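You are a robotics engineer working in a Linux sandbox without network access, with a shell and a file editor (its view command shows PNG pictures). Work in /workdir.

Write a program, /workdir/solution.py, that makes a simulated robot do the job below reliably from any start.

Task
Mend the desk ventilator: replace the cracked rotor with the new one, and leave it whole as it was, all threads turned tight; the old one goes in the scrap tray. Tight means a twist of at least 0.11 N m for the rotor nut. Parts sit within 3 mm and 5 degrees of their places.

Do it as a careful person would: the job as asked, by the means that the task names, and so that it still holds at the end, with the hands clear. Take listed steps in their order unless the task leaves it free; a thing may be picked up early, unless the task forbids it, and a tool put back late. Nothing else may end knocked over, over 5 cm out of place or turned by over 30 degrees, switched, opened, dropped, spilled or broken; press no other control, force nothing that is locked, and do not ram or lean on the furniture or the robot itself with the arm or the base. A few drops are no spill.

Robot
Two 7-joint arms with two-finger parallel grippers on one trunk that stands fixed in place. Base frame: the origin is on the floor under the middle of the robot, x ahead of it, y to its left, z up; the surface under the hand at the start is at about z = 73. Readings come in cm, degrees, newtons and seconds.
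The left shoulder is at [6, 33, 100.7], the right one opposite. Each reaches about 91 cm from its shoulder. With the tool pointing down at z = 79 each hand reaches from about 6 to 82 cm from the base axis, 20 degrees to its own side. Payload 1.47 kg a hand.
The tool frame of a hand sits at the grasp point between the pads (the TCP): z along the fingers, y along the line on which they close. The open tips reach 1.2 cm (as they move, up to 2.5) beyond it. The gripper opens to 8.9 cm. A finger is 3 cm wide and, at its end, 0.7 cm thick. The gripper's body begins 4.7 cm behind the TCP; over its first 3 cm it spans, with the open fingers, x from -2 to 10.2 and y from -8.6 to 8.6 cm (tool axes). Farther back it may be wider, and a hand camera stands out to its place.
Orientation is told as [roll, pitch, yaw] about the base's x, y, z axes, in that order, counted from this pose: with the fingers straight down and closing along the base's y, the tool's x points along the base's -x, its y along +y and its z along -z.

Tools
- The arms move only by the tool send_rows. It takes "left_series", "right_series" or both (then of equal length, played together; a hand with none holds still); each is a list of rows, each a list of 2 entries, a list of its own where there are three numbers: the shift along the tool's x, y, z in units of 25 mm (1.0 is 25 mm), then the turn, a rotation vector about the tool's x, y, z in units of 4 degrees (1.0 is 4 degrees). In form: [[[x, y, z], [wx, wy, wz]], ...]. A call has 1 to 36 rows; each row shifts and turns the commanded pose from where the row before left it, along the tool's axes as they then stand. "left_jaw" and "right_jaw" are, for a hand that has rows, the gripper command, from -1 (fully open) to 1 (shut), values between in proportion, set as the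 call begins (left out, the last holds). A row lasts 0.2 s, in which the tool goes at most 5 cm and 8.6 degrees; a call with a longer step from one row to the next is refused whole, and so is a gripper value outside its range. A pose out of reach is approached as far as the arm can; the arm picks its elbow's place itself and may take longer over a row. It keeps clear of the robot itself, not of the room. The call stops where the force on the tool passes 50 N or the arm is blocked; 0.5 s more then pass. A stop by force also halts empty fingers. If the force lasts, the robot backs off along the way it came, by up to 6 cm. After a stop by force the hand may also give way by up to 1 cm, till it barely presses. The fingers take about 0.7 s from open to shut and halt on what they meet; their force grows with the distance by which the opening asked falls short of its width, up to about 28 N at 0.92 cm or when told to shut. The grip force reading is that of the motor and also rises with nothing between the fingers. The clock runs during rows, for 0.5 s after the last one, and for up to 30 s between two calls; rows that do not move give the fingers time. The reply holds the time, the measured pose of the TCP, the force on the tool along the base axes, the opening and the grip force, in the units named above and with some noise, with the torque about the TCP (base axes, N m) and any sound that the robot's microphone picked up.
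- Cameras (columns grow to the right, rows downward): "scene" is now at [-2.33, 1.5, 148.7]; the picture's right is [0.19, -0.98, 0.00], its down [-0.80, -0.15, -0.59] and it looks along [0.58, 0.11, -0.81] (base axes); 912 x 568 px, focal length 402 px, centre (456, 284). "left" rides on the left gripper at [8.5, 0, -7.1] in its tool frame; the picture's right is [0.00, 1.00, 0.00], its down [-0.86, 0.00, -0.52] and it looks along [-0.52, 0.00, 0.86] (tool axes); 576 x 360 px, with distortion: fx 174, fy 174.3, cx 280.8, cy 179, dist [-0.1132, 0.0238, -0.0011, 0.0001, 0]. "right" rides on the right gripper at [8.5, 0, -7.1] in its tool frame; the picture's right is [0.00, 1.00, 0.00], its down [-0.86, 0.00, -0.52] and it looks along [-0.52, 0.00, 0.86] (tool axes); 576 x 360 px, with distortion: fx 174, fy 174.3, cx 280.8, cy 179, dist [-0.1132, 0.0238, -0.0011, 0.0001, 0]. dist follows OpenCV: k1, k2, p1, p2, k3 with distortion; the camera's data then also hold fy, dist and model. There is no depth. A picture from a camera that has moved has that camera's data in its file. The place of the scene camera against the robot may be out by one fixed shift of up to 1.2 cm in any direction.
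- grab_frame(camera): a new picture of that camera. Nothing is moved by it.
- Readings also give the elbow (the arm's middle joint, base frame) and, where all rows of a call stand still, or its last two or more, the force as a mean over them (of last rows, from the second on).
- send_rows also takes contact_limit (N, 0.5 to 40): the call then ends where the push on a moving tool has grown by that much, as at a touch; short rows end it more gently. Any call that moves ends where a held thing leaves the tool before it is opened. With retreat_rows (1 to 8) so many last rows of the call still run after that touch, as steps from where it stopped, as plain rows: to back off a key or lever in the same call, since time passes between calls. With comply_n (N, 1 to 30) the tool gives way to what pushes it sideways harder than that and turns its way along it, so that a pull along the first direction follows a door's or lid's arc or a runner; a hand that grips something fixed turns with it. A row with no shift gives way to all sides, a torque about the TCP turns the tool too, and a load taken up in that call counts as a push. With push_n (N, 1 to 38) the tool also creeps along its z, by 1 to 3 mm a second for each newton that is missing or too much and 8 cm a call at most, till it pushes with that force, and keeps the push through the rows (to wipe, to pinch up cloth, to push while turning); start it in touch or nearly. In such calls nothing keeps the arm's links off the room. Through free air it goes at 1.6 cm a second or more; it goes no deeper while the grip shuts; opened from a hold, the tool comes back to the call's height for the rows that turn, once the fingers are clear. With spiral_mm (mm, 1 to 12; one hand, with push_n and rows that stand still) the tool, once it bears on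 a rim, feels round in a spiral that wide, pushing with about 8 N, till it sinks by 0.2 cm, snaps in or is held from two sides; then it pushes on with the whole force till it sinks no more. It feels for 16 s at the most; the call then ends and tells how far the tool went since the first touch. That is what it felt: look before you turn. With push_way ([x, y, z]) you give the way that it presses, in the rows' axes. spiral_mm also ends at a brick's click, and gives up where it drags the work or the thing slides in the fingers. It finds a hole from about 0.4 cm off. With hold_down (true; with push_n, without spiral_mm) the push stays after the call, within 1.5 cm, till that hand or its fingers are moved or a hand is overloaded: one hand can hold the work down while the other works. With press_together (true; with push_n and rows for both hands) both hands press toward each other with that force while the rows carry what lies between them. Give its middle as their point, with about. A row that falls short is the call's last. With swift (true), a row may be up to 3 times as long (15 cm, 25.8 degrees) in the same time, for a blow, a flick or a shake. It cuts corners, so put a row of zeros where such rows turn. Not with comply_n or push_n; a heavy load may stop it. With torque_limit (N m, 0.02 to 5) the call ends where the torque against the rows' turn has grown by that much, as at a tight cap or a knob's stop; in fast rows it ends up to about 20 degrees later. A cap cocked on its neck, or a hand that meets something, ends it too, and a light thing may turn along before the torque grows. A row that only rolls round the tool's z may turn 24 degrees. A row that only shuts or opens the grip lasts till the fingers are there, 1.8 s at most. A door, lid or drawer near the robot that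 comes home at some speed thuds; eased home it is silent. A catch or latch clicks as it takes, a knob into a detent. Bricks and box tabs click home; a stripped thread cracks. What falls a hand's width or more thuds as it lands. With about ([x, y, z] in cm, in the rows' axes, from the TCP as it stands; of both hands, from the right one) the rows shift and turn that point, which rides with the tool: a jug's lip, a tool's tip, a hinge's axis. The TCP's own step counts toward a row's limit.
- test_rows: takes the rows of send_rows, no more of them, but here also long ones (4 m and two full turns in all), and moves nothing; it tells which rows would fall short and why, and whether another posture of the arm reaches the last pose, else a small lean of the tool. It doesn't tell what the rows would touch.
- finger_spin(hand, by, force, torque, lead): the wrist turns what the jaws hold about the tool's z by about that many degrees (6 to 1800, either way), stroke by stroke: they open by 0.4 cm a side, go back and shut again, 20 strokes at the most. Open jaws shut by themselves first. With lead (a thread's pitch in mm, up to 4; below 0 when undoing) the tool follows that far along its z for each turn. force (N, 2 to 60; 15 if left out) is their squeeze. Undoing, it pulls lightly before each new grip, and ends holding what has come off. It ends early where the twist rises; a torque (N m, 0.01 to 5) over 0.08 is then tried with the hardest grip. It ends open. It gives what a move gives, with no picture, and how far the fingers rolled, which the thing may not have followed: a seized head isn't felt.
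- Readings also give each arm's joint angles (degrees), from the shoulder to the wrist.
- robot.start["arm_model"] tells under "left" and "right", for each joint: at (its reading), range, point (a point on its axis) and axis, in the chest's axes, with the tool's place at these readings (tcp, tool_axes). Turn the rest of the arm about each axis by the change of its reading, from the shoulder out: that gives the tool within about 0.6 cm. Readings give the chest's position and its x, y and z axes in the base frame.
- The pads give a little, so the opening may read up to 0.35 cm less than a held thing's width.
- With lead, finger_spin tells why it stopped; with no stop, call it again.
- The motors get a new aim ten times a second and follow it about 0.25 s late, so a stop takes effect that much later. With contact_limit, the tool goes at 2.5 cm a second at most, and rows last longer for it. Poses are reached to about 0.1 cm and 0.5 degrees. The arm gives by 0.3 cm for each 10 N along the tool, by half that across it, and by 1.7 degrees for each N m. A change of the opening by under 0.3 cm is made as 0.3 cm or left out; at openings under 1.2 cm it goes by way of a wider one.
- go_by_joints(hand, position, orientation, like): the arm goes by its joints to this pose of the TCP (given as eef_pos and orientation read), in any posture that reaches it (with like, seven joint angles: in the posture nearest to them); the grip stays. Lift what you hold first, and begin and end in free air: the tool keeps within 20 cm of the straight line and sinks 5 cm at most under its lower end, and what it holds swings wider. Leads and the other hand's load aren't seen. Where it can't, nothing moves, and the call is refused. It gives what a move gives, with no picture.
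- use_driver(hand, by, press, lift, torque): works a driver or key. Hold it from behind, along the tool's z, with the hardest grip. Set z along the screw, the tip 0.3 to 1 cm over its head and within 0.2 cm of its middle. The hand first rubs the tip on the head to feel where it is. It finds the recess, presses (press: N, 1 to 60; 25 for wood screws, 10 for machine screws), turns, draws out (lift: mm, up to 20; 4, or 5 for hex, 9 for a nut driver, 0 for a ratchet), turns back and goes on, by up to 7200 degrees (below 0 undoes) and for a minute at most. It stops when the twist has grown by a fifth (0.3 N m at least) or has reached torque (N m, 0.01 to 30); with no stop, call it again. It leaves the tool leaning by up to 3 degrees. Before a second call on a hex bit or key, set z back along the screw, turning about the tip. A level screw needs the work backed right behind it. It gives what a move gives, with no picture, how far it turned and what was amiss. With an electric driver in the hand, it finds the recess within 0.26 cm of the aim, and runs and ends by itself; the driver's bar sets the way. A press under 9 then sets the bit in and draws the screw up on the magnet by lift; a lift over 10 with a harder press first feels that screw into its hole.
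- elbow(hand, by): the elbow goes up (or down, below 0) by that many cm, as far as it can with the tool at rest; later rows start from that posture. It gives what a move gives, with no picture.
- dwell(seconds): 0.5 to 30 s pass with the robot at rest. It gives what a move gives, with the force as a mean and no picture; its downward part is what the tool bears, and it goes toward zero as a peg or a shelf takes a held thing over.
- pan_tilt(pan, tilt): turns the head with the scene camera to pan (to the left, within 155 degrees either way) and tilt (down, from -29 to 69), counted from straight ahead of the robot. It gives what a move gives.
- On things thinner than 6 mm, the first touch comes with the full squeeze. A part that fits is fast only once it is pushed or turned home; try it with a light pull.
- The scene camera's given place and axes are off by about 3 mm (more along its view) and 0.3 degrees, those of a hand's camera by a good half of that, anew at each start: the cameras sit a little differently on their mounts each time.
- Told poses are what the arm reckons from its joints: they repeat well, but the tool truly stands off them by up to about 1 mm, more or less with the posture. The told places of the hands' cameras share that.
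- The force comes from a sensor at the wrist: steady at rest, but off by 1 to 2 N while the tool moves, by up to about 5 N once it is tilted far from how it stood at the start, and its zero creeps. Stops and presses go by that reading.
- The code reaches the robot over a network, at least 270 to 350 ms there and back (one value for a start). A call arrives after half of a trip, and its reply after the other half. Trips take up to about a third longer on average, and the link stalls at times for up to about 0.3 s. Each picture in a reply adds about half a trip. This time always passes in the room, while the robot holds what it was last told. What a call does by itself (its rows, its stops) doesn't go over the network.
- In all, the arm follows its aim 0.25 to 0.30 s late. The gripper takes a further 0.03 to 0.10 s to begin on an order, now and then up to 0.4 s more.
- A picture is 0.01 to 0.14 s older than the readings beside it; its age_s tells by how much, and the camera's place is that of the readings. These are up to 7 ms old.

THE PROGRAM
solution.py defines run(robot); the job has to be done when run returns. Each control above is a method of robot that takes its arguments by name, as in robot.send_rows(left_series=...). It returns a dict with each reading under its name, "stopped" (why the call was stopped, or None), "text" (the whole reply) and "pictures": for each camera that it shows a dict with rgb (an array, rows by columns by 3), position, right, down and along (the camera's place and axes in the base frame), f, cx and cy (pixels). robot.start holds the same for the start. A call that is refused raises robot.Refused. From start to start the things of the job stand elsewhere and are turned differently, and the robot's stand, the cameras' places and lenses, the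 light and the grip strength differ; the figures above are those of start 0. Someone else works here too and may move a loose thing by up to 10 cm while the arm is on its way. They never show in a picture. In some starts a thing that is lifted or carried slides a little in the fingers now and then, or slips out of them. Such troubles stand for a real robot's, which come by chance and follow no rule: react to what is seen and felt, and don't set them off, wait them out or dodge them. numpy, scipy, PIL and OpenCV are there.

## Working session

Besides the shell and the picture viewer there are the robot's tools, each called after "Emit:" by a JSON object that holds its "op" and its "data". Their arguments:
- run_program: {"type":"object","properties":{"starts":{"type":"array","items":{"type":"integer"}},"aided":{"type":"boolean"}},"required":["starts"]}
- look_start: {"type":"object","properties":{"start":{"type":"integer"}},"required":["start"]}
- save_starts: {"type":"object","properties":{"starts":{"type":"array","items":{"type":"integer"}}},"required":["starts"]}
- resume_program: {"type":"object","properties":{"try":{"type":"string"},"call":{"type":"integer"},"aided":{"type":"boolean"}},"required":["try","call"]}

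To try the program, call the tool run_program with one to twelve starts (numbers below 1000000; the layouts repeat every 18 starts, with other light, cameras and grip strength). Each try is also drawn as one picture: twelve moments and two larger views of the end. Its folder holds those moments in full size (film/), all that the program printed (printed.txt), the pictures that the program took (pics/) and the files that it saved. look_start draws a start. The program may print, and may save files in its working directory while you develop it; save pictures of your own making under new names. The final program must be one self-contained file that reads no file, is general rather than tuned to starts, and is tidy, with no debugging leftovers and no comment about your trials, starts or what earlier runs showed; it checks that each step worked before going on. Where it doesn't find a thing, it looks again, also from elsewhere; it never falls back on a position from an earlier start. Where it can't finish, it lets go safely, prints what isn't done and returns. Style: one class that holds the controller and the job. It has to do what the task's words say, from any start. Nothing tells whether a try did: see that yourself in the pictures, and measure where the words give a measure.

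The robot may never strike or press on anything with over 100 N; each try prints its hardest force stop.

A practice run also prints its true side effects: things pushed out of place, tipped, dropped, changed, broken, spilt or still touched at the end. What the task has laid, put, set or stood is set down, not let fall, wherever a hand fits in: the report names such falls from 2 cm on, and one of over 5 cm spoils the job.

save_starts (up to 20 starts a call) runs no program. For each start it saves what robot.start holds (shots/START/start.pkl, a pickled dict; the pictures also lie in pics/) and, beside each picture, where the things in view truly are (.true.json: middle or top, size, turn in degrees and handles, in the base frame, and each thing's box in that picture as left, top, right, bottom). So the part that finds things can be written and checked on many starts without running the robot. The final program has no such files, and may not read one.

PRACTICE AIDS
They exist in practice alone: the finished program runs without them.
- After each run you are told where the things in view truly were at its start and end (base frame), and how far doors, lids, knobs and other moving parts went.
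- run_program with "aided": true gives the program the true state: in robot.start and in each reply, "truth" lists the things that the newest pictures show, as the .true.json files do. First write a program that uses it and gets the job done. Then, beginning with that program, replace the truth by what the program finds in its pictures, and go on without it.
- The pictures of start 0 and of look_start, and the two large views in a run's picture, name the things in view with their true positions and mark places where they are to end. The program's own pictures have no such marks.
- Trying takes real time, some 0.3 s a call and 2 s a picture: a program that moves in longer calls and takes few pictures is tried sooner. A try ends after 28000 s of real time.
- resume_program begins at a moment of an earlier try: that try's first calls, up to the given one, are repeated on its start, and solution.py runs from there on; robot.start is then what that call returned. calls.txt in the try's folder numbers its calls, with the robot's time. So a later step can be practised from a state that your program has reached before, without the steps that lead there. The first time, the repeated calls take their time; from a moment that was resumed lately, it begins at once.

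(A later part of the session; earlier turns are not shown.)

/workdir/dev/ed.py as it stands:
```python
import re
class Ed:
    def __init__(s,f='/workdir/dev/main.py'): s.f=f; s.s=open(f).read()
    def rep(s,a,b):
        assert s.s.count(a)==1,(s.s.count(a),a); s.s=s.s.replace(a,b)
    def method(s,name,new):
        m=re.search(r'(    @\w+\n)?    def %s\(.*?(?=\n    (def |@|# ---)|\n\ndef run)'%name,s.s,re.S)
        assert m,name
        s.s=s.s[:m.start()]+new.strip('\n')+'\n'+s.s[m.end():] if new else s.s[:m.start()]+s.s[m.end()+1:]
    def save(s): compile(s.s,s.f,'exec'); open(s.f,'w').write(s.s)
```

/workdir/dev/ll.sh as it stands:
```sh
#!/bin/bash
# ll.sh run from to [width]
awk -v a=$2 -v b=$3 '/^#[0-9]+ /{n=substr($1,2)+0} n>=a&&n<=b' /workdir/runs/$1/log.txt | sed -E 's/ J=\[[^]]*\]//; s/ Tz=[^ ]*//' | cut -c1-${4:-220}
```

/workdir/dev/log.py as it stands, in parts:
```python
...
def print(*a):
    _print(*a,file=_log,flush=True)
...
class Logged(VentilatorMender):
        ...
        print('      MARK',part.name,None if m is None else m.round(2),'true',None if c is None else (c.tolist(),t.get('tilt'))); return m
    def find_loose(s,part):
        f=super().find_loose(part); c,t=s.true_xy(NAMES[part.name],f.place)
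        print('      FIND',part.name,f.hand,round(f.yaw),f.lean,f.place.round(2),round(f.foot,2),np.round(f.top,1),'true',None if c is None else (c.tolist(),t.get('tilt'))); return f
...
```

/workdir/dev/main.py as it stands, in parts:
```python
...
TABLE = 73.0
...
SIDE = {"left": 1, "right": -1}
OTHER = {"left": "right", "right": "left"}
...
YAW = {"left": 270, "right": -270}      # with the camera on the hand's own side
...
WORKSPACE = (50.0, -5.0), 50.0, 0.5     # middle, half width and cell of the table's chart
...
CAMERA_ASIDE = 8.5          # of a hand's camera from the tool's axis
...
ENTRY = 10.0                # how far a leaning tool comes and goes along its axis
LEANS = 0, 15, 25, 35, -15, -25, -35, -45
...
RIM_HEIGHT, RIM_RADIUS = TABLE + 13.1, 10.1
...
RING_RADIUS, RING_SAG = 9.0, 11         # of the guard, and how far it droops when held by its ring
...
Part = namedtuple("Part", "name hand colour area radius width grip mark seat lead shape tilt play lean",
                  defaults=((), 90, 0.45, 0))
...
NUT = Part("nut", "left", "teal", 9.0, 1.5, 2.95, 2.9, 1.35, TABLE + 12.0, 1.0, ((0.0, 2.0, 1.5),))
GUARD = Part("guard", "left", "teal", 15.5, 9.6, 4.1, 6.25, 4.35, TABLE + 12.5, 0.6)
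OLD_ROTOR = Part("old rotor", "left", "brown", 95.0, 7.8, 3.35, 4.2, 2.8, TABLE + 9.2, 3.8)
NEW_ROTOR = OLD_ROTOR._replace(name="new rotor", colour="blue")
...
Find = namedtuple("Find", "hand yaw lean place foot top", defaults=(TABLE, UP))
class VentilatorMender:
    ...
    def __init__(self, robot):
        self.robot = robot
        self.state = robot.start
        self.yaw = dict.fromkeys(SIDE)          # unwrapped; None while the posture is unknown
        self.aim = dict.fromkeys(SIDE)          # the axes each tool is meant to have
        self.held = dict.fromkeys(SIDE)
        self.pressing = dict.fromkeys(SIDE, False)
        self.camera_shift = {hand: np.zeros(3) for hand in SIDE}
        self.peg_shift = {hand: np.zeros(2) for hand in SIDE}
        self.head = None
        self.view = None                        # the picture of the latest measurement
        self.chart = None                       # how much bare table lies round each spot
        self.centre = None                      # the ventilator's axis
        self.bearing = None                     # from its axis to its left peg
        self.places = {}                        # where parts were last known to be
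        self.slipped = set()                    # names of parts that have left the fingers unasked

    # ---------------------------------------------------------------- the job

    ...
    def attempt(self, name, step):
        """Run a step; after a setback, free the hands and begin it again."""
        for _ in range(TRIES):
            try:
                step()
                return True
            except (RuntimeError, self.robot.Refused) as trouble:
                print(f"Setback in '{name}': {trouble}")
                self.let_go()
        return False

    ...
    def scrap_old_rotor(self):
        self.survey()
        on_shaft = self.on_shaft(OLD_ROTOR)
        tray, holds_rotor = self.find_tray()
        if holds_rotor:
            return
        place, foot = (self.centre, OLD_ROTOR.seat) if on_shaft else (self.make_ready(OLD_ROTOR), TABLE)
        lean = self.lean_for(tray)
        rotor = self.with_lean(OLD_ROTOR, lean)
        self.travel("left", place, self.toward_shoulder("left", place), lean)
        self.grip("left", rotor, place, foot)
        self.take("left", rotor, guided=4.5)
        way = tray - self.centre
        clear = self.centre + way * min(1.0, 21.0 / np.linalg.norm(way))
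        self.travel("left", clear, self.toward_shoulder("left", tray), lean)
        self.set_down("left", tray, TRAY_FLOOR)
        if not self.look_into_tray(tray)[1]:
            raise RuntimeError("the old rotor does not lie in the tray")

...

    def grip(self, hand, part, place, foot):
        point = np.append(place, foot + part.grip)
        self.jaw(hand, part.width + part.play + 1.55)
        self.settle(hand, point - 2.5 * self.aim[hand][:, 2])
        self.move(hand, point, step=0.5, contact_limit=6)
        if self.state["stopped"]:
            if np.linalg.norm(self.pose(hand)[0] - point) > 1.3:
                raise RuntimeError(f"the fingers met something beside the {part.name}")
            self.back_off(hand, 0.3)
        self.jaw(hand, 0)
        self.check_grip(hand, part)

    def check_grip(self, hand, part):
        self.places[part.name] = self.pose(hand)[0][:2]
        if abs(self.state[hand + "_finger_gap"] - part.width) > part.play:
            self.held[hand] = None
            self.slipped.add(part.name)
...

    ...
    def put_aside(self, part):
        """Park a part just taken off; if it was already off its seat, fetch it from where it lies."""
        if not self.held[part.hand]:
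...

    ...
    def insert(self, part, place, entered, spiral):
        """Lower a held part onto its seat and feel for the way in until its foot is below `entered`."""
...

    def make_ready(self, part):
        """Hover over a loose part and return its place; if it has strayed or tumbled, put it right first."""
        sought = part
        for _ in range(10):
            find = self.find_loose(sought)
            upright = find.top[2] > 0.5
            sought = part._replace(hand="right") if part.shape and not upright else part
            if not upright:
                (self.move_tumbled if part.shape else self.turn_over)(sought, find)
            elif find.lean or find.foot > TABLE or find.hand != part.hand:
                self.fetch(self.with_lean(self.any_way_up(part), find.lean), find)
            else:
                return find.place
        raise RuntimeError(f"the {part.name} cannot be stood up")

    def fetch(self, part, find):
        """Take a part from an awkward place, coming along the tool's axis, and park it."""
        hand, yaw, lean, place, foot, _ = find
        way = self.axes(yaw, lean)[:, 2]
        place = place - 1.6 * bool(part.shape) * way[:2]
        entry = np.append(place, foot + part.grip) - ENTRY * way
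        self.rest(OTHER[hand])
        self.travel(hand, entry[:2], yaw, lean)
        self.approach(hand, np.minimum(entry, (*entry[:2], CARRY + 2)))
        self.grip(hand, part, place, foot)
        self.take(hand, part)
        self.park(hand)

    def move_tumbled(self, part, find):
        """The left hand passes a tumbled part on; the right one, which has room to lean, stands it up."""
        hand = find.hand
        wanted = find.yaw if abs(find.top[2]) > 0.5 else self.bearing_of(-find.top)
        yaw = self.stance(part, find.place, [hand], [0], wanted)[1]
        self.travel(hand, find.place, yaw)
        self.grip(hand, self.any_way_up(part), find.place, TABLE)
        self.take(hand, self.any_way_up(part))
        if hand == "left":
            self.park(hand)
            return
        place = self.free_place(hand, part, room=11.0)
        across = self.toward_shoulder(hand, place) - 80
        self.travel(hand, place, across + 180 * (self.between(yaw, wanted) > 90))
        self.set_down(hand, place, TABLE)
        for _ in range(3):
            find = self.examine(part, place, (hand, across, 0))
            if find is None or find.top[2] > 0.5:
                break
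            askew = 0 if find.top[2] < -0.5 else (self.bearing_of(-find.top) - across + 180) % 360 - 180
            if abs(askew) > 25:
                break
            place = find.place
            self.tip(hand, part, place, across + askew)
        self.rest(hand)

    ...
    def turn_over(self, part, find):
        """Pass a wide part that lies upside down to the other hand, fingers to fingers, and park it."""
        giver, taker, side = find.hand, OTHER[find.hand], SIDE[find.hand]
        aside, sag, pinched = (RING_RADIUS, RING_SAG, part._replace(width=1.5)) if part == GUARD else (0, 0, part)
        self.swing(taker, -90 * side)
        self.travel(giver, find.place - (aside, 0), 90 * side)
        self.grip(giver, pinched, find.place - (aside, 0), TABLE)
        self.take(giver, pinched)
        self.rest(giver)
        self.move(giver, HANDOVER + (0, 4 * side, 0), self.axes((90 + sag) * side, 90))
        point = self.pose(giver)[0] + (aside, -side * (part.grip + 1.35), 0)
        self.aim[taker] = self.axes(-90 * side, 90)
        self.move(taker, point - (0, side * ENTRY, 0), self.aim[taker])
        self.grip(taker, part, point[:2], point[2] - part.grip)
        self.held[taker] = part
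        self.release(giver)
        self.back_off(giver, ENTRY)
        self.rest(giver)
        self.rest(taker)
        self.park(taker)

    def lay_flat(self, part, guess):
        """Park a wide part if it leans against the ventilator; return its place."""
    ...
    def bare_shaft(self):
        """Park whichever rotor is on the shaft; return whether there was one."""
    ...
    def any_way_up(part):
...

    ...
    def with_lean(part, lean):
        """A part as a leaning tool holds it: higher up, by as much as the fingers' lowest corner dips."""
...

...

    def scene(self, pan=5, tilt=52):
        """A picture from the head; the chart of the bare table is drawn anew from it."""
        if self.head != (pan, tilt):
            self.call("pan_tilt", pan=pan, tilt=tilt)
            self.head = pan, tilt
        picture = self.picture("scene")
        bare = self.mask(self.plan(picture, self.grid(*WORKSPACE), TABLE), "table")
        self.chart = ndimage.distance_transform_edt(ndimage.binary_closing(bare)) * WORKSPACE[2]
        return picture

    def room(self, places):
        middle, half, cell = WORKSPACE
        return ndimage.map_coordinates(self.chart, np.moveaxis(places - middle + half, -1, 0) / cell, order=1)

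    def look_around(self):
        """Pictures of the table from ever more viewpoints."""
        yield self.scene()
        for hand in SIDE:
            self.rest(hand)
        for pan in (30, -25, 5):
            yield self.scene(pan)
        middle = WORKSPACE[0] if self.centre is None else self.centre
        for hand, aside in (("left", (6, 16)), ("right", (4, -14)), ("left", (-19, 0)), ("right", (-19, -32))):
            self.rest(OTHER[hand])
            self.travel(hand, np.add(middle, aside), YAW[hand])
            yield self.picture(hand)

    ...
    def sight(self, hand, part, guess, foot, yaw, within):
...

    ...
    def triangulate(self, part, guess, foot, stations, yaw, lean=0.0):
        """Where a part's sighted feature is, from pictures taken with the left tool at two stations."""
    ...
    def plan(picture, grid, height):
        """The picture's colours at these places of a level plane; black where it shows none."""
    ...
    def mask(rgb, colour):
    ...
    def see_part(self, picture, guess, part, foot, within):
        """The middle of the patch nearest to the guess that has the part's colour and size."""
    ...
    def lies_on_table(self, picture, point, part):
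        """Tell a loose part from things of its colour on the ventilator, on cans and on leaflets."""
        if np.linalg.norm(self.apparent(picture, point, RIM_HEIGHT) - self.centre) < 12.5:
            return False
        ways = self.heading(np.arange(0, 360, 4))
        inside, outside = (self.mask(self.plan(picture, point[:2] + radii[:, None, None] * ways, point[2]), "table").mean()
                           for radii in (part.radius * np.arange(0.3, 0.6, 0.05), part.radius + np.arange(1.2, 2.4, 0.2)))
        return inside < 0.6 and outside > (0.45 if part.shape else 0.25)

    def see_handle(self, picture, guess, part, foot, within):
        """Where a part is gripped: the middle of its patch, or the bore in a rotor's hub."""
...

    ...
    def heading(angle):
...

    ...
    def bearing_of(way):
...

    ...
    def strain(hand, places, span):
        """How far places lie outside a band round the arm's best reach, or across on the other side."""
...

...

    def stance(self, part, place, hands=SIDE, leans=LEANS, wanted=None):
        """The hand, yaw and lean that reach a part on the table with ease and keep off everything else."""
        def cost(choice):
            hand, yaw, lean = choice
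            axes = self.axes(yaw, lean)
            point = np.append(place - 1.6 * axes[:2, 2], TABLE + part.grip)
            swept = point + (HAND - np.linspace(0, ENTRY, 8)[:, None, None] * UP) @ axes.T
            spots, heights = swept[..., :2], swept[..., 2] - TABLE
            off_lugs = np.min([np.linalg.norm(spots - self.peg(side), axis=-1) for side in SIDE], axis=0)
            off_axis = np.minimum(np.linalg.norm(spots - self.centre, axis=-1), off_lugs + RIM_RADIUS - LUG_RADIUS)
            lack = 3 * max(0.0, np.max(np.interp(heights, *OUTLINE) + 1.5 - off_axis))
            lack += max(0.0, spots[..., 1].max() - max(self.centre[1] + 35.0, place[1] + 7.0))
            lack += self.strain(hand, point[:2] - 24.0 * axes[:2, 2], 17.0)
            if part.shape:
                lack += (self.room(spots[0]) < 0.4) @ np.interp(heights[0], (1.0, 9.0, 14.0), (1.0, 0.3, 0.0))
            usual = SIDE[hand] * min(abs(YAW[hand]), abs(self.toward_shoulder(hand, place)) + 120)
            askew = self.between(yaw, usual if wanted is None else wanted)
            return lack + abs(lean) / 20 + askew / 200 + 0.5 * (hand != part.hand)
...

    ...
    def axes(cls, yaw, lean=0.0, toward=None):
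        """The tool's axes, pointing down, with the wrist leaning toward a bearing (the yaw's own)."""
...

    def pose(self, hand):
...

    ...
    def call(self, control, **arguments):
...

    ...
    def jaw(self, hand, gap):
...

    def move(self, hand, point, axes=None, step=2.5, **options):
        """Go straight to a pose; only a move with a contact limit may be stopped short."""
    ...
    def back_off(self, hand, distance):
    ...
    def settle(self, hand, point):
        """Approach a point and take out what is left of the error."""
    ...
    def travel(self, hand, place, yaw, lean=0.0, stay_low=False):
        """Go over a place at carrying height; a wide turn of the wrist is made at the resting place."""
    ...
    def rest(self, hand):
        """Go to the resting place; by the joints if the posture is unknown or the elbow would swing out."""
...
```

Emit:
{"op": "run_program", "data": {"starts": [0], "aided": true}}

```text
start 0: the program ran to its end; ended at 297 s after 156 calls; force stops 0; side effects: none; picture: runs/048_start0/film.png
truly, at the start (base frame, cm): new rotor middle [38.2, 9.9, 74.4], turned 17.0 degrees; front guard middle [59.0, -2.0, 87.9], turned -90.0 degrees; rotor nut middle [59.0, -2.0, 86.0], turned -90.0 degrees; guard clip middle [59.0, 8.8, 87.2], turned -90.0 degrees; guard clip middle [59.0, -12.8, 87.2], turned -90.0 degrees; cracked rotor middle [59.0, -2.6, 83.6], turned -90.0 degrees; scrap top [71.0, 25.2, 73.4], turned -70.0 degrees; herring can middle [53.7, -26.3, 77.8], turned -56.0 degrees; desk ventilator middle [59.0, -2.0, 80.1], turned -90.0 degrees
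truly, at the end (base frame, cm): new rotor middle [38.5, 9.8, 74.4], turned 15.0 degrees; front guard middle [59.0, -2.0, 87.9], turned -90.0 degrees; rotor nut middle [59.0, -2.0, 86.0], turned -90.0 degrees; guard clip middle [59.0, 8.8, 87.2], turned -90.0 degrees; guard clip middle [59.0, -12.8, 87.2], turned -90.0 degrees; cracked rotor middle [59.0, -2.6, 83.6], turned -90.0 degrees; scrap top [71.0, 25.2, 73.4], turned -70.0 degrees; tomato paste can middle [53.7, -34.6, 77.8], turned -73.0 degrees; herring can middle [53.7, -26.3, 77.8], turned -56.0 degrees; tomato paste can middle [62.0, -34.6, 77.8], turned -88.0 degrees; divider middle [64.0, -42.7, 78.2], turned -90.0 degrees; divider middle [64.0, -45.5, 78.2], turned -90.0 degrees; divider middle [64.0, -48.3, 78.2], turned -90.0 degrees; tomato paste can middle [62.0, -26.3, 77.8], turned -100.0 degrees; divider block middle [64.0, -45.5, 74.2], turned 0.0 degrees; card tray middle [62.0, -30.5, 74.7], turned -90.0 degrees
Setback-probe guard 6.1 5.6 [-0.2, -0.2, 1.0]
Setback-probe guard 4.7 5.79 [0.0, -0.1, 0.9]
Setback-probe {'name': 'new rotor', 'centre': [38.2, 9.9, 74.4], 'size': [13.9, 14.5, 2.8], 'yaw': 17.0, 'tilt': 0, 'foot_top_z': [73.0, 75.8]}
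Setback-probe rotor 225 5.35 3.8 [0.2, -0.2, 0.6]
Setback-probe rotor 225 4.0 4.0 [0.1, -0.2, 0.1]
Setback-probe rotor 235 5.35 3.62 [0.2, -0.2, 0.5]
Setback-probe rotor 235 4.0 4.01 [0.1, -0.3, 0.2]
Setback-probe rotor 245 5.35 3.65 [0.1, -0.4, 0.6]
Setback-probe rotor 245 4.0 3.89 [0.1, -0.1, 0.3]
Setback-probe rotor 255 5.35 3.67 [-0.1, 0.0, 0.8]
Setback-probe rotor 255 4.0 5.23 [-0.1, -0.2, 0.0]
Setback-probe rotor 265 5.35 3.77 [0.0, -0.3, 0.4]
Setback-probe rotor 265 4.0 3.98 [0.2, -0.2, 0.5]
Setback-probe rotor 275 5.35 3.8 [0.1, -0.4, 0.3]
Setback-probe rotor 275 4.0 4.0 [0.0, -0.3, 0.3]
Setback-probe rotor 285 5.35 3.81 [0.0, -0.4, 0.5]
Setback-probe rotor 285 4.0 4.01 [0.2, -0.1, 0.7]
Setback-probe table 6.1 2.14 [-0.2, -0.1, 0.7]
Setback-probe table 5.35 2.27 [-0.1, 0.0, 0.7]
Setback-probe table 4.7 2.4 [0.1, -0.3, 0.6]
Setback-probe table 4.0 2.45 [0.0, -0.6, 0.3]
Setback-probe table 3.3 2.51 [0.1, -0.5, 0.2]
Setback-probe table 2.2 2.56 [0.0, -0.3, 0.2]
Setback-probe table 0 2.45 [0.0, -0.3, 0.1]
```

```bash
cd /workdir && python3 dev/rep.py '047_start2' v | cut -c1-170 | grep -v -E "MARK|FIND (left|right|nut)" | tail -32; dev/ll.sh 047_start11 447 456 330 | sed -E 's/ o=\[[^]]*\]//'
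```

```text
== 047_start2
93 Setback-drop right clip call 93 from r=24.0 b=238 z=22.0 -> r=24.2 b=242 z=1.0 tilt 0
93 Setback in 'take the right clip off': the right clip is not in the fingers
140 Setback-test take the right clip off OK
179 Setback-drop nut call 179 from r=0.1 b=48 z=20.0 -> r=0.1 b=22 z=13.6 tilt 0
179 Setback in 'unscrew the nut': the nut is not in the fingers
202 Setback-test unscrew the nut OK
223 Setback-drop old rotor call 223 from r=19.2 b=63 z=22.1 -> r=23.7 b=62 z=2.6 tilt 13
223 Setback in 'put the old rotor in the scrap tray': the old rotor is not in the fingers
244 FACE old rotor (array([70.11242773, 18.6087144 ]), 73.0, (0, 0, 1)) true ([69.99534089267429, 18.967311145359588, 75.6], 13)
244 FIND old rotor left 270 0 [70.11 18.61] 73.0 [0 0 1] true ([69.99534089267429, 18.967311145359588, 75.6], 13)
266 Setback-test put the old rotor in the scrap tray OK
278 FIND new rotor left 270 0 [48.06 20.85] 73.0 [0 0 1] true ([48.21649613942396, 20.805839158755056, 74.4], 0)
332 CHANGED desk ventilator [58.9, -1.9, 80.1] -90.0 -> [58.2, -1.6, 80.1] -96.0 0
356 FIND guard left 240 0 [ 34.85 -13.11] 73.0 [0 0 1] true ([35.0, -13.2, 75.4], 0)
368 Setback in 'fit the guard': the guard does not go onto its seat
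370 CHANGED desk ventilator [58.2, -1.6, 80.1] -96.0 -> [57.9, -1.9, 80.1] -100.0 0
388 FIND guard left 240 0 [ 33.84 -13.5 ] 73.0 [0 0 1] true ([34.0, -13.5, 75.4], 0)
403 CHANGED desk ventilator [57.9, -1.9, 80.1] -100.0 -> [58.4, -1.9, 80.1] -104.0 0
465 Setback-drop right clip call 465 from r=12.9 b=250 z=22.0 -> r=10.8 b=75 z=14.2 tilt 0
465 Setback in 'fit the right clip': the right clip is not in the fingers
627 Setback-test fit the right clip OK
627 Done.
   calls 627 max left elbow y 35
#447 1328.6 fit_guard>pick_up>take>rise>shift l  p=[35.0,-13.0,94.94] F=[0.4,0.7,-0.6] gap=4.12 E=24 inhand [0.0,0.01,3.84] tilt 0 
#448 1331.7 fit_guard>insert>travel l  p=[59.03,-2.04,94.98] F=[0.3,0.4,-0.7] gap=4.07 E=22 inhand [-0.05,-0.11,4.08] tilt 0 
#449 1333.2 fit_guard>insert>settle>approach l  p=[58.8,-1.92,93.47] F=[0.4,0.8,-0.2] gap=4.07 E=22 inhand [0.02,-0.01,4.17] tilt 0 
#450 1334.3 fit_guard>insert>settle l  p=[58.83,-1.92,93.59] F=[0.5,0.8,-0.4] gap=4.07 E=22 inhand [0.02,-0.04,4.09] tilt 0 
#451 1337.3 fit_guard>insert>touch l  p=[58.88,-1.9,92.08] F=[0.6,0.8,0.9] gap=4.07 E=22 inhand [0.0,-0.08,4.08] tilt 0 ['TOUCH']
#452 1350.4 fit_guard>insert l {'push_n': 5,'spiral_mm': 3} p=[58.58,-2.09,92.18] F=[1.5,1.2,-0.6] gap=4.07 E=22 inhand [-0.03,-0.08,3.98] tilt 1 ['the left tool went since the first touch: [-0.33,-0.17,0.12]','stopped in row 5 (left hand): the force on the tool passed its limit at 50 N (the readings are from a
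#453 1354.2 fit_guard>insert>ease>press l {'push_n': 1} p=[58.64,-1.99,92.0] F=[1.0,0.9,0.9] gap=4.07 E=23 inhand [-0.08,-0.08,4.0] tilt 0 
#454 1355.5 fit_guard>release>jaw l  p=[58.64,-1.99,91.99] F=[0.4,0.9,0.0] gap=5.67 E=23 
#455 1357.2 fit_guard>release>back_off l  p=[58.63,-1.98,94.98] F=[0.4,0.7,-0.2] gap=5.67 E=23 
#456 1358.3 fit_guard>survey>measure>jaw l  p=[58.64,-1.97,94.96] F=[0.4,0.6,-0.1] gap=5.96 E=23 
```

```bash
cd /workdir && for f in runs/0{26,32,33,37,47}_*/log.txt; do r=$(echo $f | cut -d/ -f2); echo "$r $(grep -E 'fit_guard>insert(>touch)? l|fit_guard>release>jaw' $f | sed -E 's/.*fit_guard>([a-z>]*) l.* p=\[([^]]*)\].*/\1 \2/; s/insert>touch/T/; s/insert/SP/; s/release>jaw/R/; s/[-0-9.]+,[-0-9.]+,//' | tr '\n' ' ') | rotor $(grep -cE 'fit_new_rotor>insert l' $f) nut $(grep -cE 'fit_nut>insert l' $f) clip $(grep -cE 'fit_clip>insert [lr]' $f)"; done | grep " T "; dev/ll.sh 047_start2 290 332 260 | grep -E "spin|insert|CHANGED|tighten_nut l" | sed -E 's/ o=\[[^]]*\]//' | cut -c1-260
```

```text
026_start1 T 91.83 R 91.82  | rotor 1 nut 0 clip 1
026_start10 T 91.76 R 91.77  | rotor 0 nut 0 clip 0
026_start11 T 91.73 R 91.72  | rotor 0 nut 0 clip 0
026_start12 T 91.75 R 91.76  | rotor 0 nut 0 clip 1
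026_start13 T 91.73 R 91.73  | rotor 0 nut 0 clip 2
026_start2 T 91.88 R 91.88  | rotor 1 nut 0 clip 0
026_start3 T 91.73 R 91.72  | rotor 0 nut 0 clip 0
026_start4 T 91.72 R 91.71  | rotor 0 nut 0 clip 1
026_start5 T 91.82 R 91.83  | rotor 0 nut 0 clip 0
026_start6 T 91.7 R 91.7  | rotor 0 nut 0 clip 1
026_start9 T 91.69 R 91.7  | rotor 0 nut 0 clip 0
032_start14 T 91.72 R 91.72  | rotor 1 nut 0 clip 0
032_start15 T 92.49 SP 92.21 SP 92.05 T 91.83 R 91.83  | rotor 1 nut 0 clip 0
032_start3 T 91.88 R 91.88  | rotor 1 nut 0 clip 1
033_start19 T 92.24 SP 91.94 R 91.64  | rotor 1 nut 0 clip 0
033_start20 T 91.78 R 91.76  | rotor 2 nut 0 clip 0
033_start21 T 91.81 R 91.8  | rotor 1 nut 0 clip 1
033_start22 T 92.14 SP 91.78 R 91.77  | rotor 0 nut 0 clip 0
033_start23 T 91.85 R 91.85  | rotor 1 nut 0 clip 0
033_start25 T 92.05 SP 91.74 R 91.75  | rotor 1 nut 0 clip 0
033_start26 T 93.14 SP 92.78 SP 92.45 T 91.78 R 91.78  | rotor 0 nut 0 clip 1
033_start27 T 91.79 R 91.79  | rotor 1 nut 0 clip 0
033_start34 T 91.75 R 91.76  | rotor 1 nut 0 clip 0
033_start35 T 91.79 R 91.79  | rotor 0 nut 0 clip 0
037_start2 T 92.69 SP 92.14 SP 92.21 T 92.29 SP 91.9 R 91.76  | rotor 1 nut 0 clip 6
037_start5 T 92.34 SP 91.48 R 91.48  | rotor 1 nut 0 clip 0
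037_start6 T 91.77 R 91.77  | rotor 0 nut 1 clip 0
037_start8 T 92.32 SP 91.73 R 91.71  | rotor 1 nut 0 clip 1
037_start9 T 93.4 SP 92.39 SP 92.36 T 91.77 R 91.77  | rotor 1 nut 0 clip 0
047_start0 T 91.81 R 91.81  | rotor 0 nut 0 clip 1
047_start10 T 91.72 R 91.71  | rotor 1 nut 0 clip 0
047_start11 T 92.08 SP 92.18 R 91.99  | rotor 1 nut 0 clip 0
047_start2 T 92.8 SP 92.24 SP 92.15 T 92.26 SP 91.6 R 91.49  | rotor 1 nut 0 clip 1
047_start8 T 92.31 SP 91.67 R 91.48  | rotor 1 nut 0 clip 0
#290 874.4 fit_new_rotor>insert>touch l  p=[58.84,-1.96,89.33] F=[-0.3,0.9,-0.6] gap=3.36 E=22 inhand [-0.02,0.08,2.93] tilt 1 ['TOUCH']
#291 879.8 fit_new_rotor>insert l {'push_n': 5,'spiral_mm': 4} p=[58.94,-1.96,86.48] F=[-0.6,0.8,-0.5] gap=3.36 E=22 inhand [0.06,-0.0,2.88] tilt 0 ['the left tool went since the first touch: [0.1,0.0,-2.85]','stopped in row 5 (left hand): i
#292 883.7 fit_new_rotor>insert>ease>press l {'push_n': 1} p=[58.95,-1.96,86.48] F=[-0.8,1.0,1.8] gap=3.36 E=22 inhand [0.06,-0.02,2.88] tilt 0 
      CHANGED new rotor [48.3, 21.4, 74.4] 82.0 -> [59.0, -1.3, 83.6] 82.0 0
#320 938.0 fit_nut>insert>travel l  p=[58.86,-2.03,95.0] F=[-0.6,0.5,-1.1] gap=2.88 E=22 inhand [-0.07,0.04,1.9] tilt 0 
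#321 940.9 fit_nut>insert>settle>approach l  p=[58.81,-1.89,90.11] F=[-0.3,0.7,-1.0] gap=2.88 E=22 inhand [-0.11,-0.01,1.91] tilt 0 
#322 943.7 fit_nut>insert>touch l  p=[58.89,-1.85,88.59] F=[3.0,0.3,-0.7] gap=2.88 E=22 inhand [-0.05,0.01,1.99] tilt 0 ['TOUCH']
#323 1011.3 fit_nut>spin l {'by': 1800,'torque': 0.07} p=[58.17,-1.67,88.39] F=[-0.5,0.9,-0.9] gap=4.44 E=28 ['fingers rolled: 1200.0','strokes: 7']
#324 1074.4 fit_nut>spin l {'by': 1800,'torque': 0.07} p=[58.21,-1.58,88.22] F=[-0.2,1.3,-0.9] gap=4.44 E=28 ['fingers rolled: 900.0','strokes: 6']
#325 1096.5 fit_nut>spin l {'by': 1800,'torque': 0.07} p=[58.22,-1.68,88.24] F=[-0.2,1.2,-0.6] gap=4.44 E=22 ['fingers rolled: 41.0','strokes: 2','stopped: the twist at the wrist rose to the torque asked for']
      CHANGED new rotor [59.0, -1.3, 83.6] 82.0 -> [58.4, -1.1, 83.6] 76.0 0
      CHANGED rotor nut [38.0, 12.5, 74.0] -46.0 -> [58.2, -1.6, 86.1] -34.0 0
      CHANGED desk ventilator [58.9, -1.9, 80.1] -90.0 -> [58.2, -1.6, 80.1] -96.0 0
```

```bash
cd /workdir && cat > /tmp/e.py <<'EOF'
import sys; sys.path.insert(0,'/workdir/dev')
from ed import Ed
e=Ed()
e.rep('15.5, 9.6, 4.1, 6.25, 4.35','15.5, 9.6, 4.1, 6.05, 4.35')
e.rep('''        self.slipped = set()                    # names of parts that have left the fingers unasked
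''','''        self.slipped = set()                    # names of parts that have left the fingers unasked
        self.misses = []                        # the poses of the tools at each setback
''')
e.rep('''                print(f"Setback in '{name}': {trouble}")
''','''                print(f"Setback in '{name}': {trouble}")
                self.misses += map(self.pose, SIDE)
''')
e.method('grip','''
    def grip(self, hand, part, place, foot):
        point = np.append(place, foot + part.grip)
        self.jaw(hand, part.width + part.play + 1.55)
        self.settle(hand, point - 2.5 * self.aim[hand][:, 2])
        self.move(hand, point, step=0.5, contact_limit=6)
        if self.state["stopped"]:
            if np.linalg.norm(self.pose(hand)[0] - point) > 1.3:
                raise RuntimeError(f"the fingers met something beside the {part.name}")
            self.back_off(hand, 0.25)
            for gap in np.arange(part.width + part.play + 0.3, part.width - part.play - 0.7, -0.5):
                self.jaw(hand, gap)     # by steps, since the fingers lengthen as they shut
            self.check_grip(hand, part)
        self.jaw(hand, 0)
        self.check_grip(hand, part)
''')
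e.method('make_ready','''
    def make_ready(self, part):
        """Hover over a loose part and return its place; if it has strayed or tumbled, put it right first."""
        sought, leans = part, LEANS
        for _ in range(10):
            find = self.find_loose(sought, leans)
            upright = find.top[2] > 0.5
            sought, leans = part._replace(hand="right") if part.shape and not upright else part, [0]
            if not upright:
                (self.move_tumbled if part.shape else self.turn_over)(sought, find)
            elif find.lean or find.foot > TABLE or find.hand != part.hand:
                self.fetch(self.with_lean(self.any_way_up(part), find.lean), find)
            else:
                return find.place
        raise RuntimeError(f"the {part.name} cannot be stood up")
''')
e.rep('place = place - 1.6 * bool(part.shape) * way[:2]','place = self.aside(part, place, yaw, lean)')
e.rep('find = self.examine(part, place, (hand, across, 0))','find = self.inspect(part, place, hand, across, self.look_down(part, place, hand, across))')
e.rep('''        aside, sag, pinched = (RING_RADIUS, RING_SAG, part._replace(width=1.5)) if part == GUARD else (0, 0, part)
''','''        aside, sag, pinched = (RING_RADIUS, RING_SAG, GUARD_RING) if part == GUARD else (0, 0, part)
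''')
e.rep('-side * (part.grip + 1.35), 0)','-side * (pinched.grip + 1.35), 0)')
e.rep('''OLD_ROTOR = Part(''','''GUARD_RING = GUARD._replace(width=1.5, grip=6.25)
OLD_ROTOR = Part(''')
e.method('scene','''
    def scene(self, pan=5, tilt=52):
        if self.head != (pan, tilt):
            self.call("pan_tilt", pan=pan, tilt=tilt)
            self.head = pan, tilt
        return self.picture("scene")

    def draw_chart(self, picture, unseen):
        """Chart how much bare table lies round each spot; `unseen` tells whether spots out of view count."""
        rgb = self.plan(picture, self.grid(*WORKSPACE), TABLE)
        bare = np.where(rgb.any(axis=-1), self.mask(rgb, "table"), unseen)
        self.chart = ndimage.distance_transform_edt(ndimage.binary_closing(bare)) * WORKSPACE[2]
''')
e.method('examine','''
    def look_down(self, part, place, hand, yaw, lean=0):
        """A picture of a part on the table from high above it."""
        aside = ENTRY * np.sin(np.radians(lean)) if lean else CAMERA_ASIDE - part.radius / 2 * (not part.shape)
        self.rest(OTHER[hand])
        self.travel(hand, place + aside * self.heading(yaw), yaw, lean)
        self.jaw(hand, 6.0)
        return self.picture(hand)

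    def examine(self, part, guess, leans):
        """Tell how a part seen on the table lies and how it is best reached; None if it is not there."""
        self.chart = None
        for _ in range(3):
            hand, yaw, lean = self.stance(part, guess, SIDE, leans)
            overhead = self.look_down(part, guess, hand, yaw, lean)
            place = self.see_handle(overhead, guess, part, TABLE, within=12.0)
            if place is None:
                return None
            if np.linalg.norm(place - guess) < 2.0:
                break
            guess = place
        if part.shape:
            self.draw_chart(overhead, unseen=True)
            _, yaw, lean = self.stance(part, place, [hand], leans)
        return Find(hand, yaw, lean, place) if lean else self.inspect(part, place, hand, yaw, overhead)

    def inspect(self, part, guess, hand, yaw, overhead):
        """Hover close over a part and tell how it lies; None if it is not there."""
        place = self.sight(hand, part, guess, TABLE, yaw, within=12.0)
        if place is None:
            return None
        if not (part.shape or part.name in self.slipped):
            return Find(hand, yaw, 0, place)
        see = self.see_lie if part.shape else self.see_face
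        return Find(hand, yaw, 0, *see((overhead, self.view), place, part))
''')
e.method('find_loose','''
    def find_loose(self, part, leans):
        """Look for a part all over the table, and then on the ventilator."""
        for picture in self.look_around():
            seen = self.see_part(picture, self.places.get(part.name, self.centre), part, TABLE, within=45.0)
            if seen is None:
                continue
            if self.among_blades(picture, seen, part):
                self.put_aside(NEW_ROTOR)
            if not part.shape and np.linalg.norm(seen - self.centre) < RIM_RADIUS + part.radius + 2.0:
                seen = self.lay_flat(part, seen)
            find = self.examine(part, seen, leans)
            if find:
                return find
        self.rest("right")
        mark = self.triangulate(part, self.centre, part.seat, self.centre + [(0, 0), (-6, 0)], YAW["left"])
        sunk = mark is None or part.name == NUT.name and mark[2] < NUT.seat - 1.0
        if sunk and part.seat <= NUT.seat and part.name in self.slipped and self.bare_shaft():
            return self.find_loose(part, leans)
        if mark is None or np.linalg.norm(mark[:2] - self.centre) > 13.0:
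            raise RuntimeError(f"the {part.name} is nowhere to be seen")
        hand = min(SIDE, key=lambda hand: self.strain(hand, mark[:2], 17.0) + 0.5 * (hand != part.hand))
        along_radius = 90 + (SIDE[hand] * self.bearing_of(mark[:2] - self.centre) - 90) % 180
        return Find(hand, SIDE[hand] * along_radius, 0, mark[:2], mark[2] - part.mark)
''')
e.rep('''        self.scene()
        grid = self.grid(*WORKSPACE)''','''        self.draw_chart(self.scene(), unseen=False)
        grid = self.grid(*WORKSPACE)''')
e.rep('''        return inside < 0.6 and outside > (0.45 if part.shape else 0.25)
''','''        return inside < 0.6 and (outside > (0.45 if part.shape else 0.25) or self.among_blades(picture, point[:2], part))

    def among_blades(self, picture, place, part):
        """Whether a small part has come to lie within the sweep of the loose new rotor."""
        reach = NEW_ROTOR.radius + 2.5
        return bool(part.shape) and self.see_part(picture, place, NEW_ROTOR, TABLE, reach) is not None
''')
e.rep('''    def stance(self, part, place, hands=SIDE, leans=LEANS, wanted=None):''','''    def aside(self, part, place, yaw, lean):
        """Where a leaning tool stands to have a small part between its fingertips."""
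        return place + bool(part.shape) * np.sign(lean) * self.heading(yaw)

    def stance(self, part, place, hands, leans, wanted=None):''')
e.rep('''np.append(place - 1.6 * axes[:2, 2], TABLE + part.grip)''','''np.append(self.aside(part, place, yaw, lean), TABLE + part.grip)''')
e.rep('''            if part.shape:
                lack += (self.room(spots[0]) < 0.4) @ np.interp(heights[0], (1.0, 9.0, 14.0), (1.0, 0.3, 0.0))
''','''            if part.shape and self.chart is not None:
                lack += (self.room(spots[0]) < 0.4) @ np.interp(heights[0], (3.0, 6.0, 13.0), (3.0, 0.25, 0.0))
            lack += sum(abs(np.prod(np.diag(axes.T @ missed))) ** 10 for spot, missed in self.misses
                        if np.linalg.norm(spot - point) < ENTRY)
''')
e.save()
EOF
python3 /tmp/e.py && sed -i 's/def find_loose(s,part):/def find_loose(s,part,leans):/; s/super().find_loose(part)/super().find_loose(part,leans)/' dev/log.py && grep -n "self.stance\|self.chart" dev/main.py
for r in 047_start0:142 047_start1:43 047_start13:10 047_start3:67 047_start8:42 ; do grep " PIC ${r#*:} " runs/${r%:*}/log.txt | cut -c1-80; done; grep -B3 "Setback-drop" runs/047_start8/log.txt runs/047_start1/log.txt runs/047_start15/log.txt runs/047_start0/log.txt| grep -E "PIC|drop" | cut -c1-150
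```

```text
83:        self.chart = None                       # how much bare table lies round each spot
346:            self.travel(hand, place, *self.stance(part, place, [hand], [part.lean])[1:])
433:        yaw = self.stance(part, find.place, [hand], [0], wanted)[1]
547:        self.chart = ndimage.distance_transform_edt(ndimage.binary_closing(bare)) * WORKSPACE[2]
551:        return ndimage.map_coordinates(self.chart, np.moveaxis(places - middle + half, -1, 0) / cell, order=1)
621:        self.chart = None
623:            hand, yaw, lean = self.stance(part, guess, SIDE, leans)
633:            _, yaw, lean = self.stance(part, place, [hand], leans)
704:        lack = (np.maximum(0, room - self.chart)
970:            if part.shape and self.chart is not None:
#825 PIC 142 right fit_clip>travel>move
#266 PIC 43 right take_clip_off>put_aside>park>travel>move
#53 PIC 10 left take_clip_off>take>rise>shift>move
#353 PIC 67 left fit_new_rotor>insert>settle>approach>move
#250 PIC 42 left scrap_old_rotor>make_ready>find_loose>find_loose>examine
runs/047_start8/log.txt-#111 PIC 17 left take_guard_off>put_aside>park>travel>move
runs/047_start8/log.txt:Setback-drop guard call 111 from r=14.1 b=206 z=22.0 -> r=12.9 b=210 z=9.5 tilt 60
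runs/047_start8/log.txt-#205 PIC 32 left scrap_old_rotor>travel>move
runs/047_start8/log.txt:Setback-drop old rotor call 205 from r=12.8 b=72 z=22.1 -> r=17.5 b=44 z=1.4 tilt 180
runs/047_start8/log.txt-#590 PIC 102 left fit_clip>travel>move
runs/047_start8/log.txt:Setback-drop left clip call 590 from r=17.5 b=156 z=22.0 -> r=22.1 b=165 z=1.0 tilt 0
runs/047_start1/log.txt-#61 PIC 11 left take_clip_off>put_aside>park>travel>rest>move
runs/047_start1/log.txt:Setback-drop left clip call 61 from r=19.7 b=114 z=26.8 -> r=21.0 b=98 z=1.0 tilt 180
runs/047_start1/log.txt-#266 PIC 43 right take_clip_off>put_aside>park>travel>move
runs/047_start1/log.txt:Setback-drop right clip call 266 from r=28.5 b=235 z=22.0 -> r=28.8 b=248 z=1.3 tilt 110
runs/047_start1/log.txt-#678 PIC 104 left unscrew_nut>put_aside>park>travel>move
runs/047_start1/log.txt:Setback-drop nut call 678 from r=28.2 b=122 z=31.0 -> r=23.8 b=120 z=1.0 tilt 180
runs/047_start1/log.txt-#1417 PIC 223 left fit_new_rotor>insert>touch>move
runs/047_start1/log.txt:Setback-drop new rotor call 1417 from r=0.0 b=179 z=16.7 -> r=0.1 b=299 z=10.6 tilt 0
runs/047_start15/log.txt-#90 PIC 13 right take_clip_off>put_aside>park>travel>move
runs/047_start15/log.txt:Setback-drop right clip call 90 from r=27.3 b=238 z=22.0 -> r=20.5 b=234 z=1.3 tilt 110
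runs/047_start15/log.txt-#365 PIC 58 left take_guard_off>put_aside>park>travel>move
runs/047_start15/log.txt:Setback-drop guard call 365 from r=12.2 b=206 z=22.1 -> r=11.5 b=207 z=9.7 tilt 66
runs/047_start15/log.txt-#563 PIC 92 left fit_new_rotor>insert>touch>move
runs/047_start15/log.txt:Setback-drop new rotor call 563 from r=0.0 b=18 z=16.7 -> r=0.2 b=307 z=10.6 tilt 0
runs/047_start0/log.txt-#55 PIC 11 left take_clip_off>take>rise>shift>move
runs/047_start0/log.txt:Setback-drop left clip call 55 from r=10.8 b=89 z=21.1 -> r=10.8 b=270 z=14.2 tilt 0
runs/047_start0/log.txt-#523 PIC 90 left unscrew_nut>put_aside>park>travel>move
runs/047_start0/log.txt:Setback-drop nut call 523 from r=28.2 b=122 z=31.0 -> r=28.2 b=122 z=1.0 tilt 0
runs/047_start0/log.txt-#720 PIC 128 left fit_clip>insert>settle>approach>move
runs/047_start0/log.txt:Setback-drop left clip call 720 from r=10.8 b=90 z=19.1 -> r=10.8 b=90 z=14.3 tilt 0
runs/047_start0/log.txt-#825 PIC 142 right fit_clip>travel>move
runs/047_start0/log.txt:Setback-drop right clip call 825 from r=25.0 b=237 z=22.0 -> r=24.5 b=239 z=1.0 tilt 180
```

```bash
cd /workdir && python3 dev/mkres.py 047_start0:142:10 047_start1:43:2:3 047_start13:10:1:2 047_start5:$(grep -B3 "Setback-drop new" runs/047_start5/log.txt | grep PIC | awk '{print $3}'):6:7 047_start8:32:5:6 047_start1:104:4:5
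```

```text
047_start0 ['#825'] 2204.0
047_start1 ['#266'] 633.5
047_start13 ['#53'] 130.6
047_start5 ['#225'] 668.3
047_start8 ['#205'] 635.5
047_start1 ['#678'] 1824.2
```

Emit:
{"op": "resume_program", "data": {"try": "047_start13", "call": 53, "aided": true}}

```text
start 13: the program ran to its end; ended at 640 s after 214 calls; force stops 0; side effects: none; picture: runs/049_start13/film.png
truly, at the start (base frame, cm): new rotor middle [57.9, 25.9, 74.4], turned -1.0 degrees; front guard middle [59.0, 3.0, 87.9], turned -90.0 degrees; rotor nut middle [59.0, 3.0, 86.0], turned -90.0 degrees; guard clip middle [59.0, 13.8, 87.2], turned -90.0 degrees; guard clip middle [59.0, -7.8, 87.2], turned -90.0 degrees; cracked rotor middle [59.0, 2.4, 83.6], turned -90.0 degrees; scrap top [76.5, 28.3, 73.4], turned -87.0 degrees; desk ventilator middle [59.0, 3.0, 80.1], turned -90.0 degrees; herring can middle [53.7, -21.4, 77.8], turned -56.0 degrees
truly, at the end (base frame, cm): new rotor middle [38.1, 9.4, 74.4], turned -2.0 degrees; front guard middle [59.0, 3.0, 87.9], turned -90.0 degrees; rotor nut middle [59.0, 3.0, 86.0], turned -90.0 degrees; guard clip middle [38.1, -4.6, 74.0], turned -41.0 degrees; guard clip middle [59.1, -7.8, 87.2], turned -90.0 degrees; cracked rotor middle [59.0, 2.3, 83.6], turned -90.0 degrees; scrap top [76.5, 28.3, 73.4], turned -87.0 degrees; tomato paste can middle [53.7, -29.7, 77.8], turned -73.0 degrees; divider middle [64.0, -43.3, 78.2], turned -90.0 degrees; divider middle [64.0, -40.5, 78.2], turned -90.0 degrees; divider middle [64.0, -37.7, 78.2], turned -90.0 degrees; tomato paste can middle [62.0, -29.7, 77.8], turned -88.0 degrees; herring can middle [53.7, -21.4, 77.8], turned -56.0 degrees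; divider block middle [64.0, -40.5, 74.2], turned 0.0 degrees; desk ventilator middle [59.0, 3.0, 80.1], turned -90.0 degrees; tomato paste can middle [62.0, -21.3, 77.8], turned -100.0 degrees
Setback in 'take the left clip off': the left clip is not in the fingers
Done.
```

Emit:
{"op": "resume_program", "data": {"try": "047_start1", "call": 266, "aided": true}}

```text
start 1: the program ran to its end; ended at 1058 s after 178 calls; force stops 0; side effects: none; picture: runs/050_start1/film.png
truly, at the start (base frame, cm): new rotor middle [37.4, 9.7, 74.4], turned -137.0 degrees; front guard middle [59.0, -2.0, 87.9], turned -90.0 degrees; rotor nut middle [59.0, -2.0, 86.0], turned -90.0 degrees; guard clip middle [59.0, 8.8, 87.2], turned -90.0 degrees; guard clip middle [59.0, -12.8, 87.2], turned -90.0 degrees; cracked rotor middle [59.0, -2.6, 83.6], turned -90.0 degrees; scrap top [69.0, 25.3, 73.4], turned -92.0 degrees; herring can middle [53.7, -26.3, 77.8], turned -56.0 degrees; desk ventilator middle [59.0, -2.0, 80.1], turned -90.0 degrees; tomato paste can middle [62.0, -26.3, 77.8], turned -100.0 degrees; tomato paste can middle [53.7, -34.6, 77.8], turned -73.0 degrees; tomato paste can middle [62.0, -34.6, 77.8], turned -88.0 degrees; card tray middle [62.0, -30.5, 74.7], turned -90.0 degrees; herring can middle [70.3, -26.3, 77.8], turned -140.0 degrees; herring can middle [70.3, -34.6, 77.8], turned -139.0 degrees; divider middle [64.0, -42.7, 78.2], turned -90.0 degrees
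truly, at the end (base frame, cm): new rotor middle [37.4, 9.7, 74.4], turned -137.0 degrees; front guard middle [59.0, -1.9, 87.9], turned -90.0 degrees; rotor nut middle [59.0, -2.0, 86.0], turned -90.0 degrees; guard clip middle [38.0, -3.0, 74.0], turned -53.0 degrees; guard clip middle [40.5, -27.0, 74.0], turned -16.0 degrees; cracked rotor middle [59.0, -2.6, 83.6], turned -90.0 degrees; scrap top [69.0, 25.3, 73.4], turned -92.0 degrees; tomato paste can middle [54.0, -35.0, 77.8], turned -73.0 degrees; herring can middle [53.7, -26.3, 77.8], turned -56.0 degrees; tomato paste can middle [62.0, -34.6, 77.8], turned -88.0 degrees; divider middle [64.0, -42.7, 78.2], turned -90.0 degrees; divider middle [64.0, -45.5, 78.2], turned -90.0 degrees; divider middle [64.0, -48.3, 78.2], turned -90.0 degrees; tomato paste can middle [62.0, -26.3, 77.8], turned -100.0 degrees; divider block middle [64.0, -45.5, 74.2], turned 0.0 degrees; card tray middle [62.0, -30.5, 74.7], turned -90.0 degrees
Setback in 'take the right clip off': the right hand met something on its way
Done.
```

Emit:
{"op": "resume_program", "data": {"try": "047_start8", "call": 205, "aided": true}}

```text
start 8: the program ran to its end; ended at 794 s after 74 calls; force stops 0; side effects: none; picture: runs/051_start8/film.png
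truly, at the start (base frame, cm): new rotor middle [40.2, 23.8, 74.4], turned 19.0 degrees; front guard middle [59.0, -2.0, 87.9], turned -90.0 degrees; rotor nut middle [59.0, -2.0, 86.0], turned -90.0 degrees; guard clip middle [59.0, 8.8, 87.2], turned -90.0 degrees; guard clip middle [59.0, -12.8, 87.2], turned -90.0 degrees; cracked rotor middle [59.0, -2.6, 83.6], turned -90.0 degrees; scrap top [68.9, 28.1, 73.4], turned -97.0 degrees; herring can middle [53.7, -26.4, 77.8], turned -56.0 degrees
truly, at the end (base frame, cm): new rotor middle [40.2, 23.8, 74.4], turned 19.0 degrees; front guard middle [34.7, -13.7, 75.4], turned -77.0 degrees; rotor nut middle [33.9, 11.3, 74.0], turned -52.0 degrees; guard clip middle [37.8, 4.2, 74.0], turned -105.0 degrees; guard clip middle [40.5, -26.9, 74.0], turned -89.0 degrees; cracked rotor middle [69.4, 27.6, 74.8], turned -38.0 degrees; scrap top [69.0, 28.1, 73.4], turned -96.0 degrees; tomato paste can middle [53.7, -34.7, 77.8], turned -73.0 degrees; herring can middle [53.7, -26.4, 77.8], turned -56.0 degrees; tomato paste can middle [62.0, -34.7, 77.8], turned -88.0 degrees; divider middle [64.0, -42.7, 78.2], turned -90.0 degrees; divider middle [64.0, -45.5, 78.2], turned -90.0 degrees; divider middle [64.0, -48.3, 78.2], turned -90.0 degrees; tomato paste can middle [62.0, -26.3, 77.8], turned -100.0 degrees; divider block middle [64.0, -45.5, 74.2], turned 0.0 degrees; card tray middle [62.0, -30.5, 74.7], turned -90.0 degrees
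Done.
```

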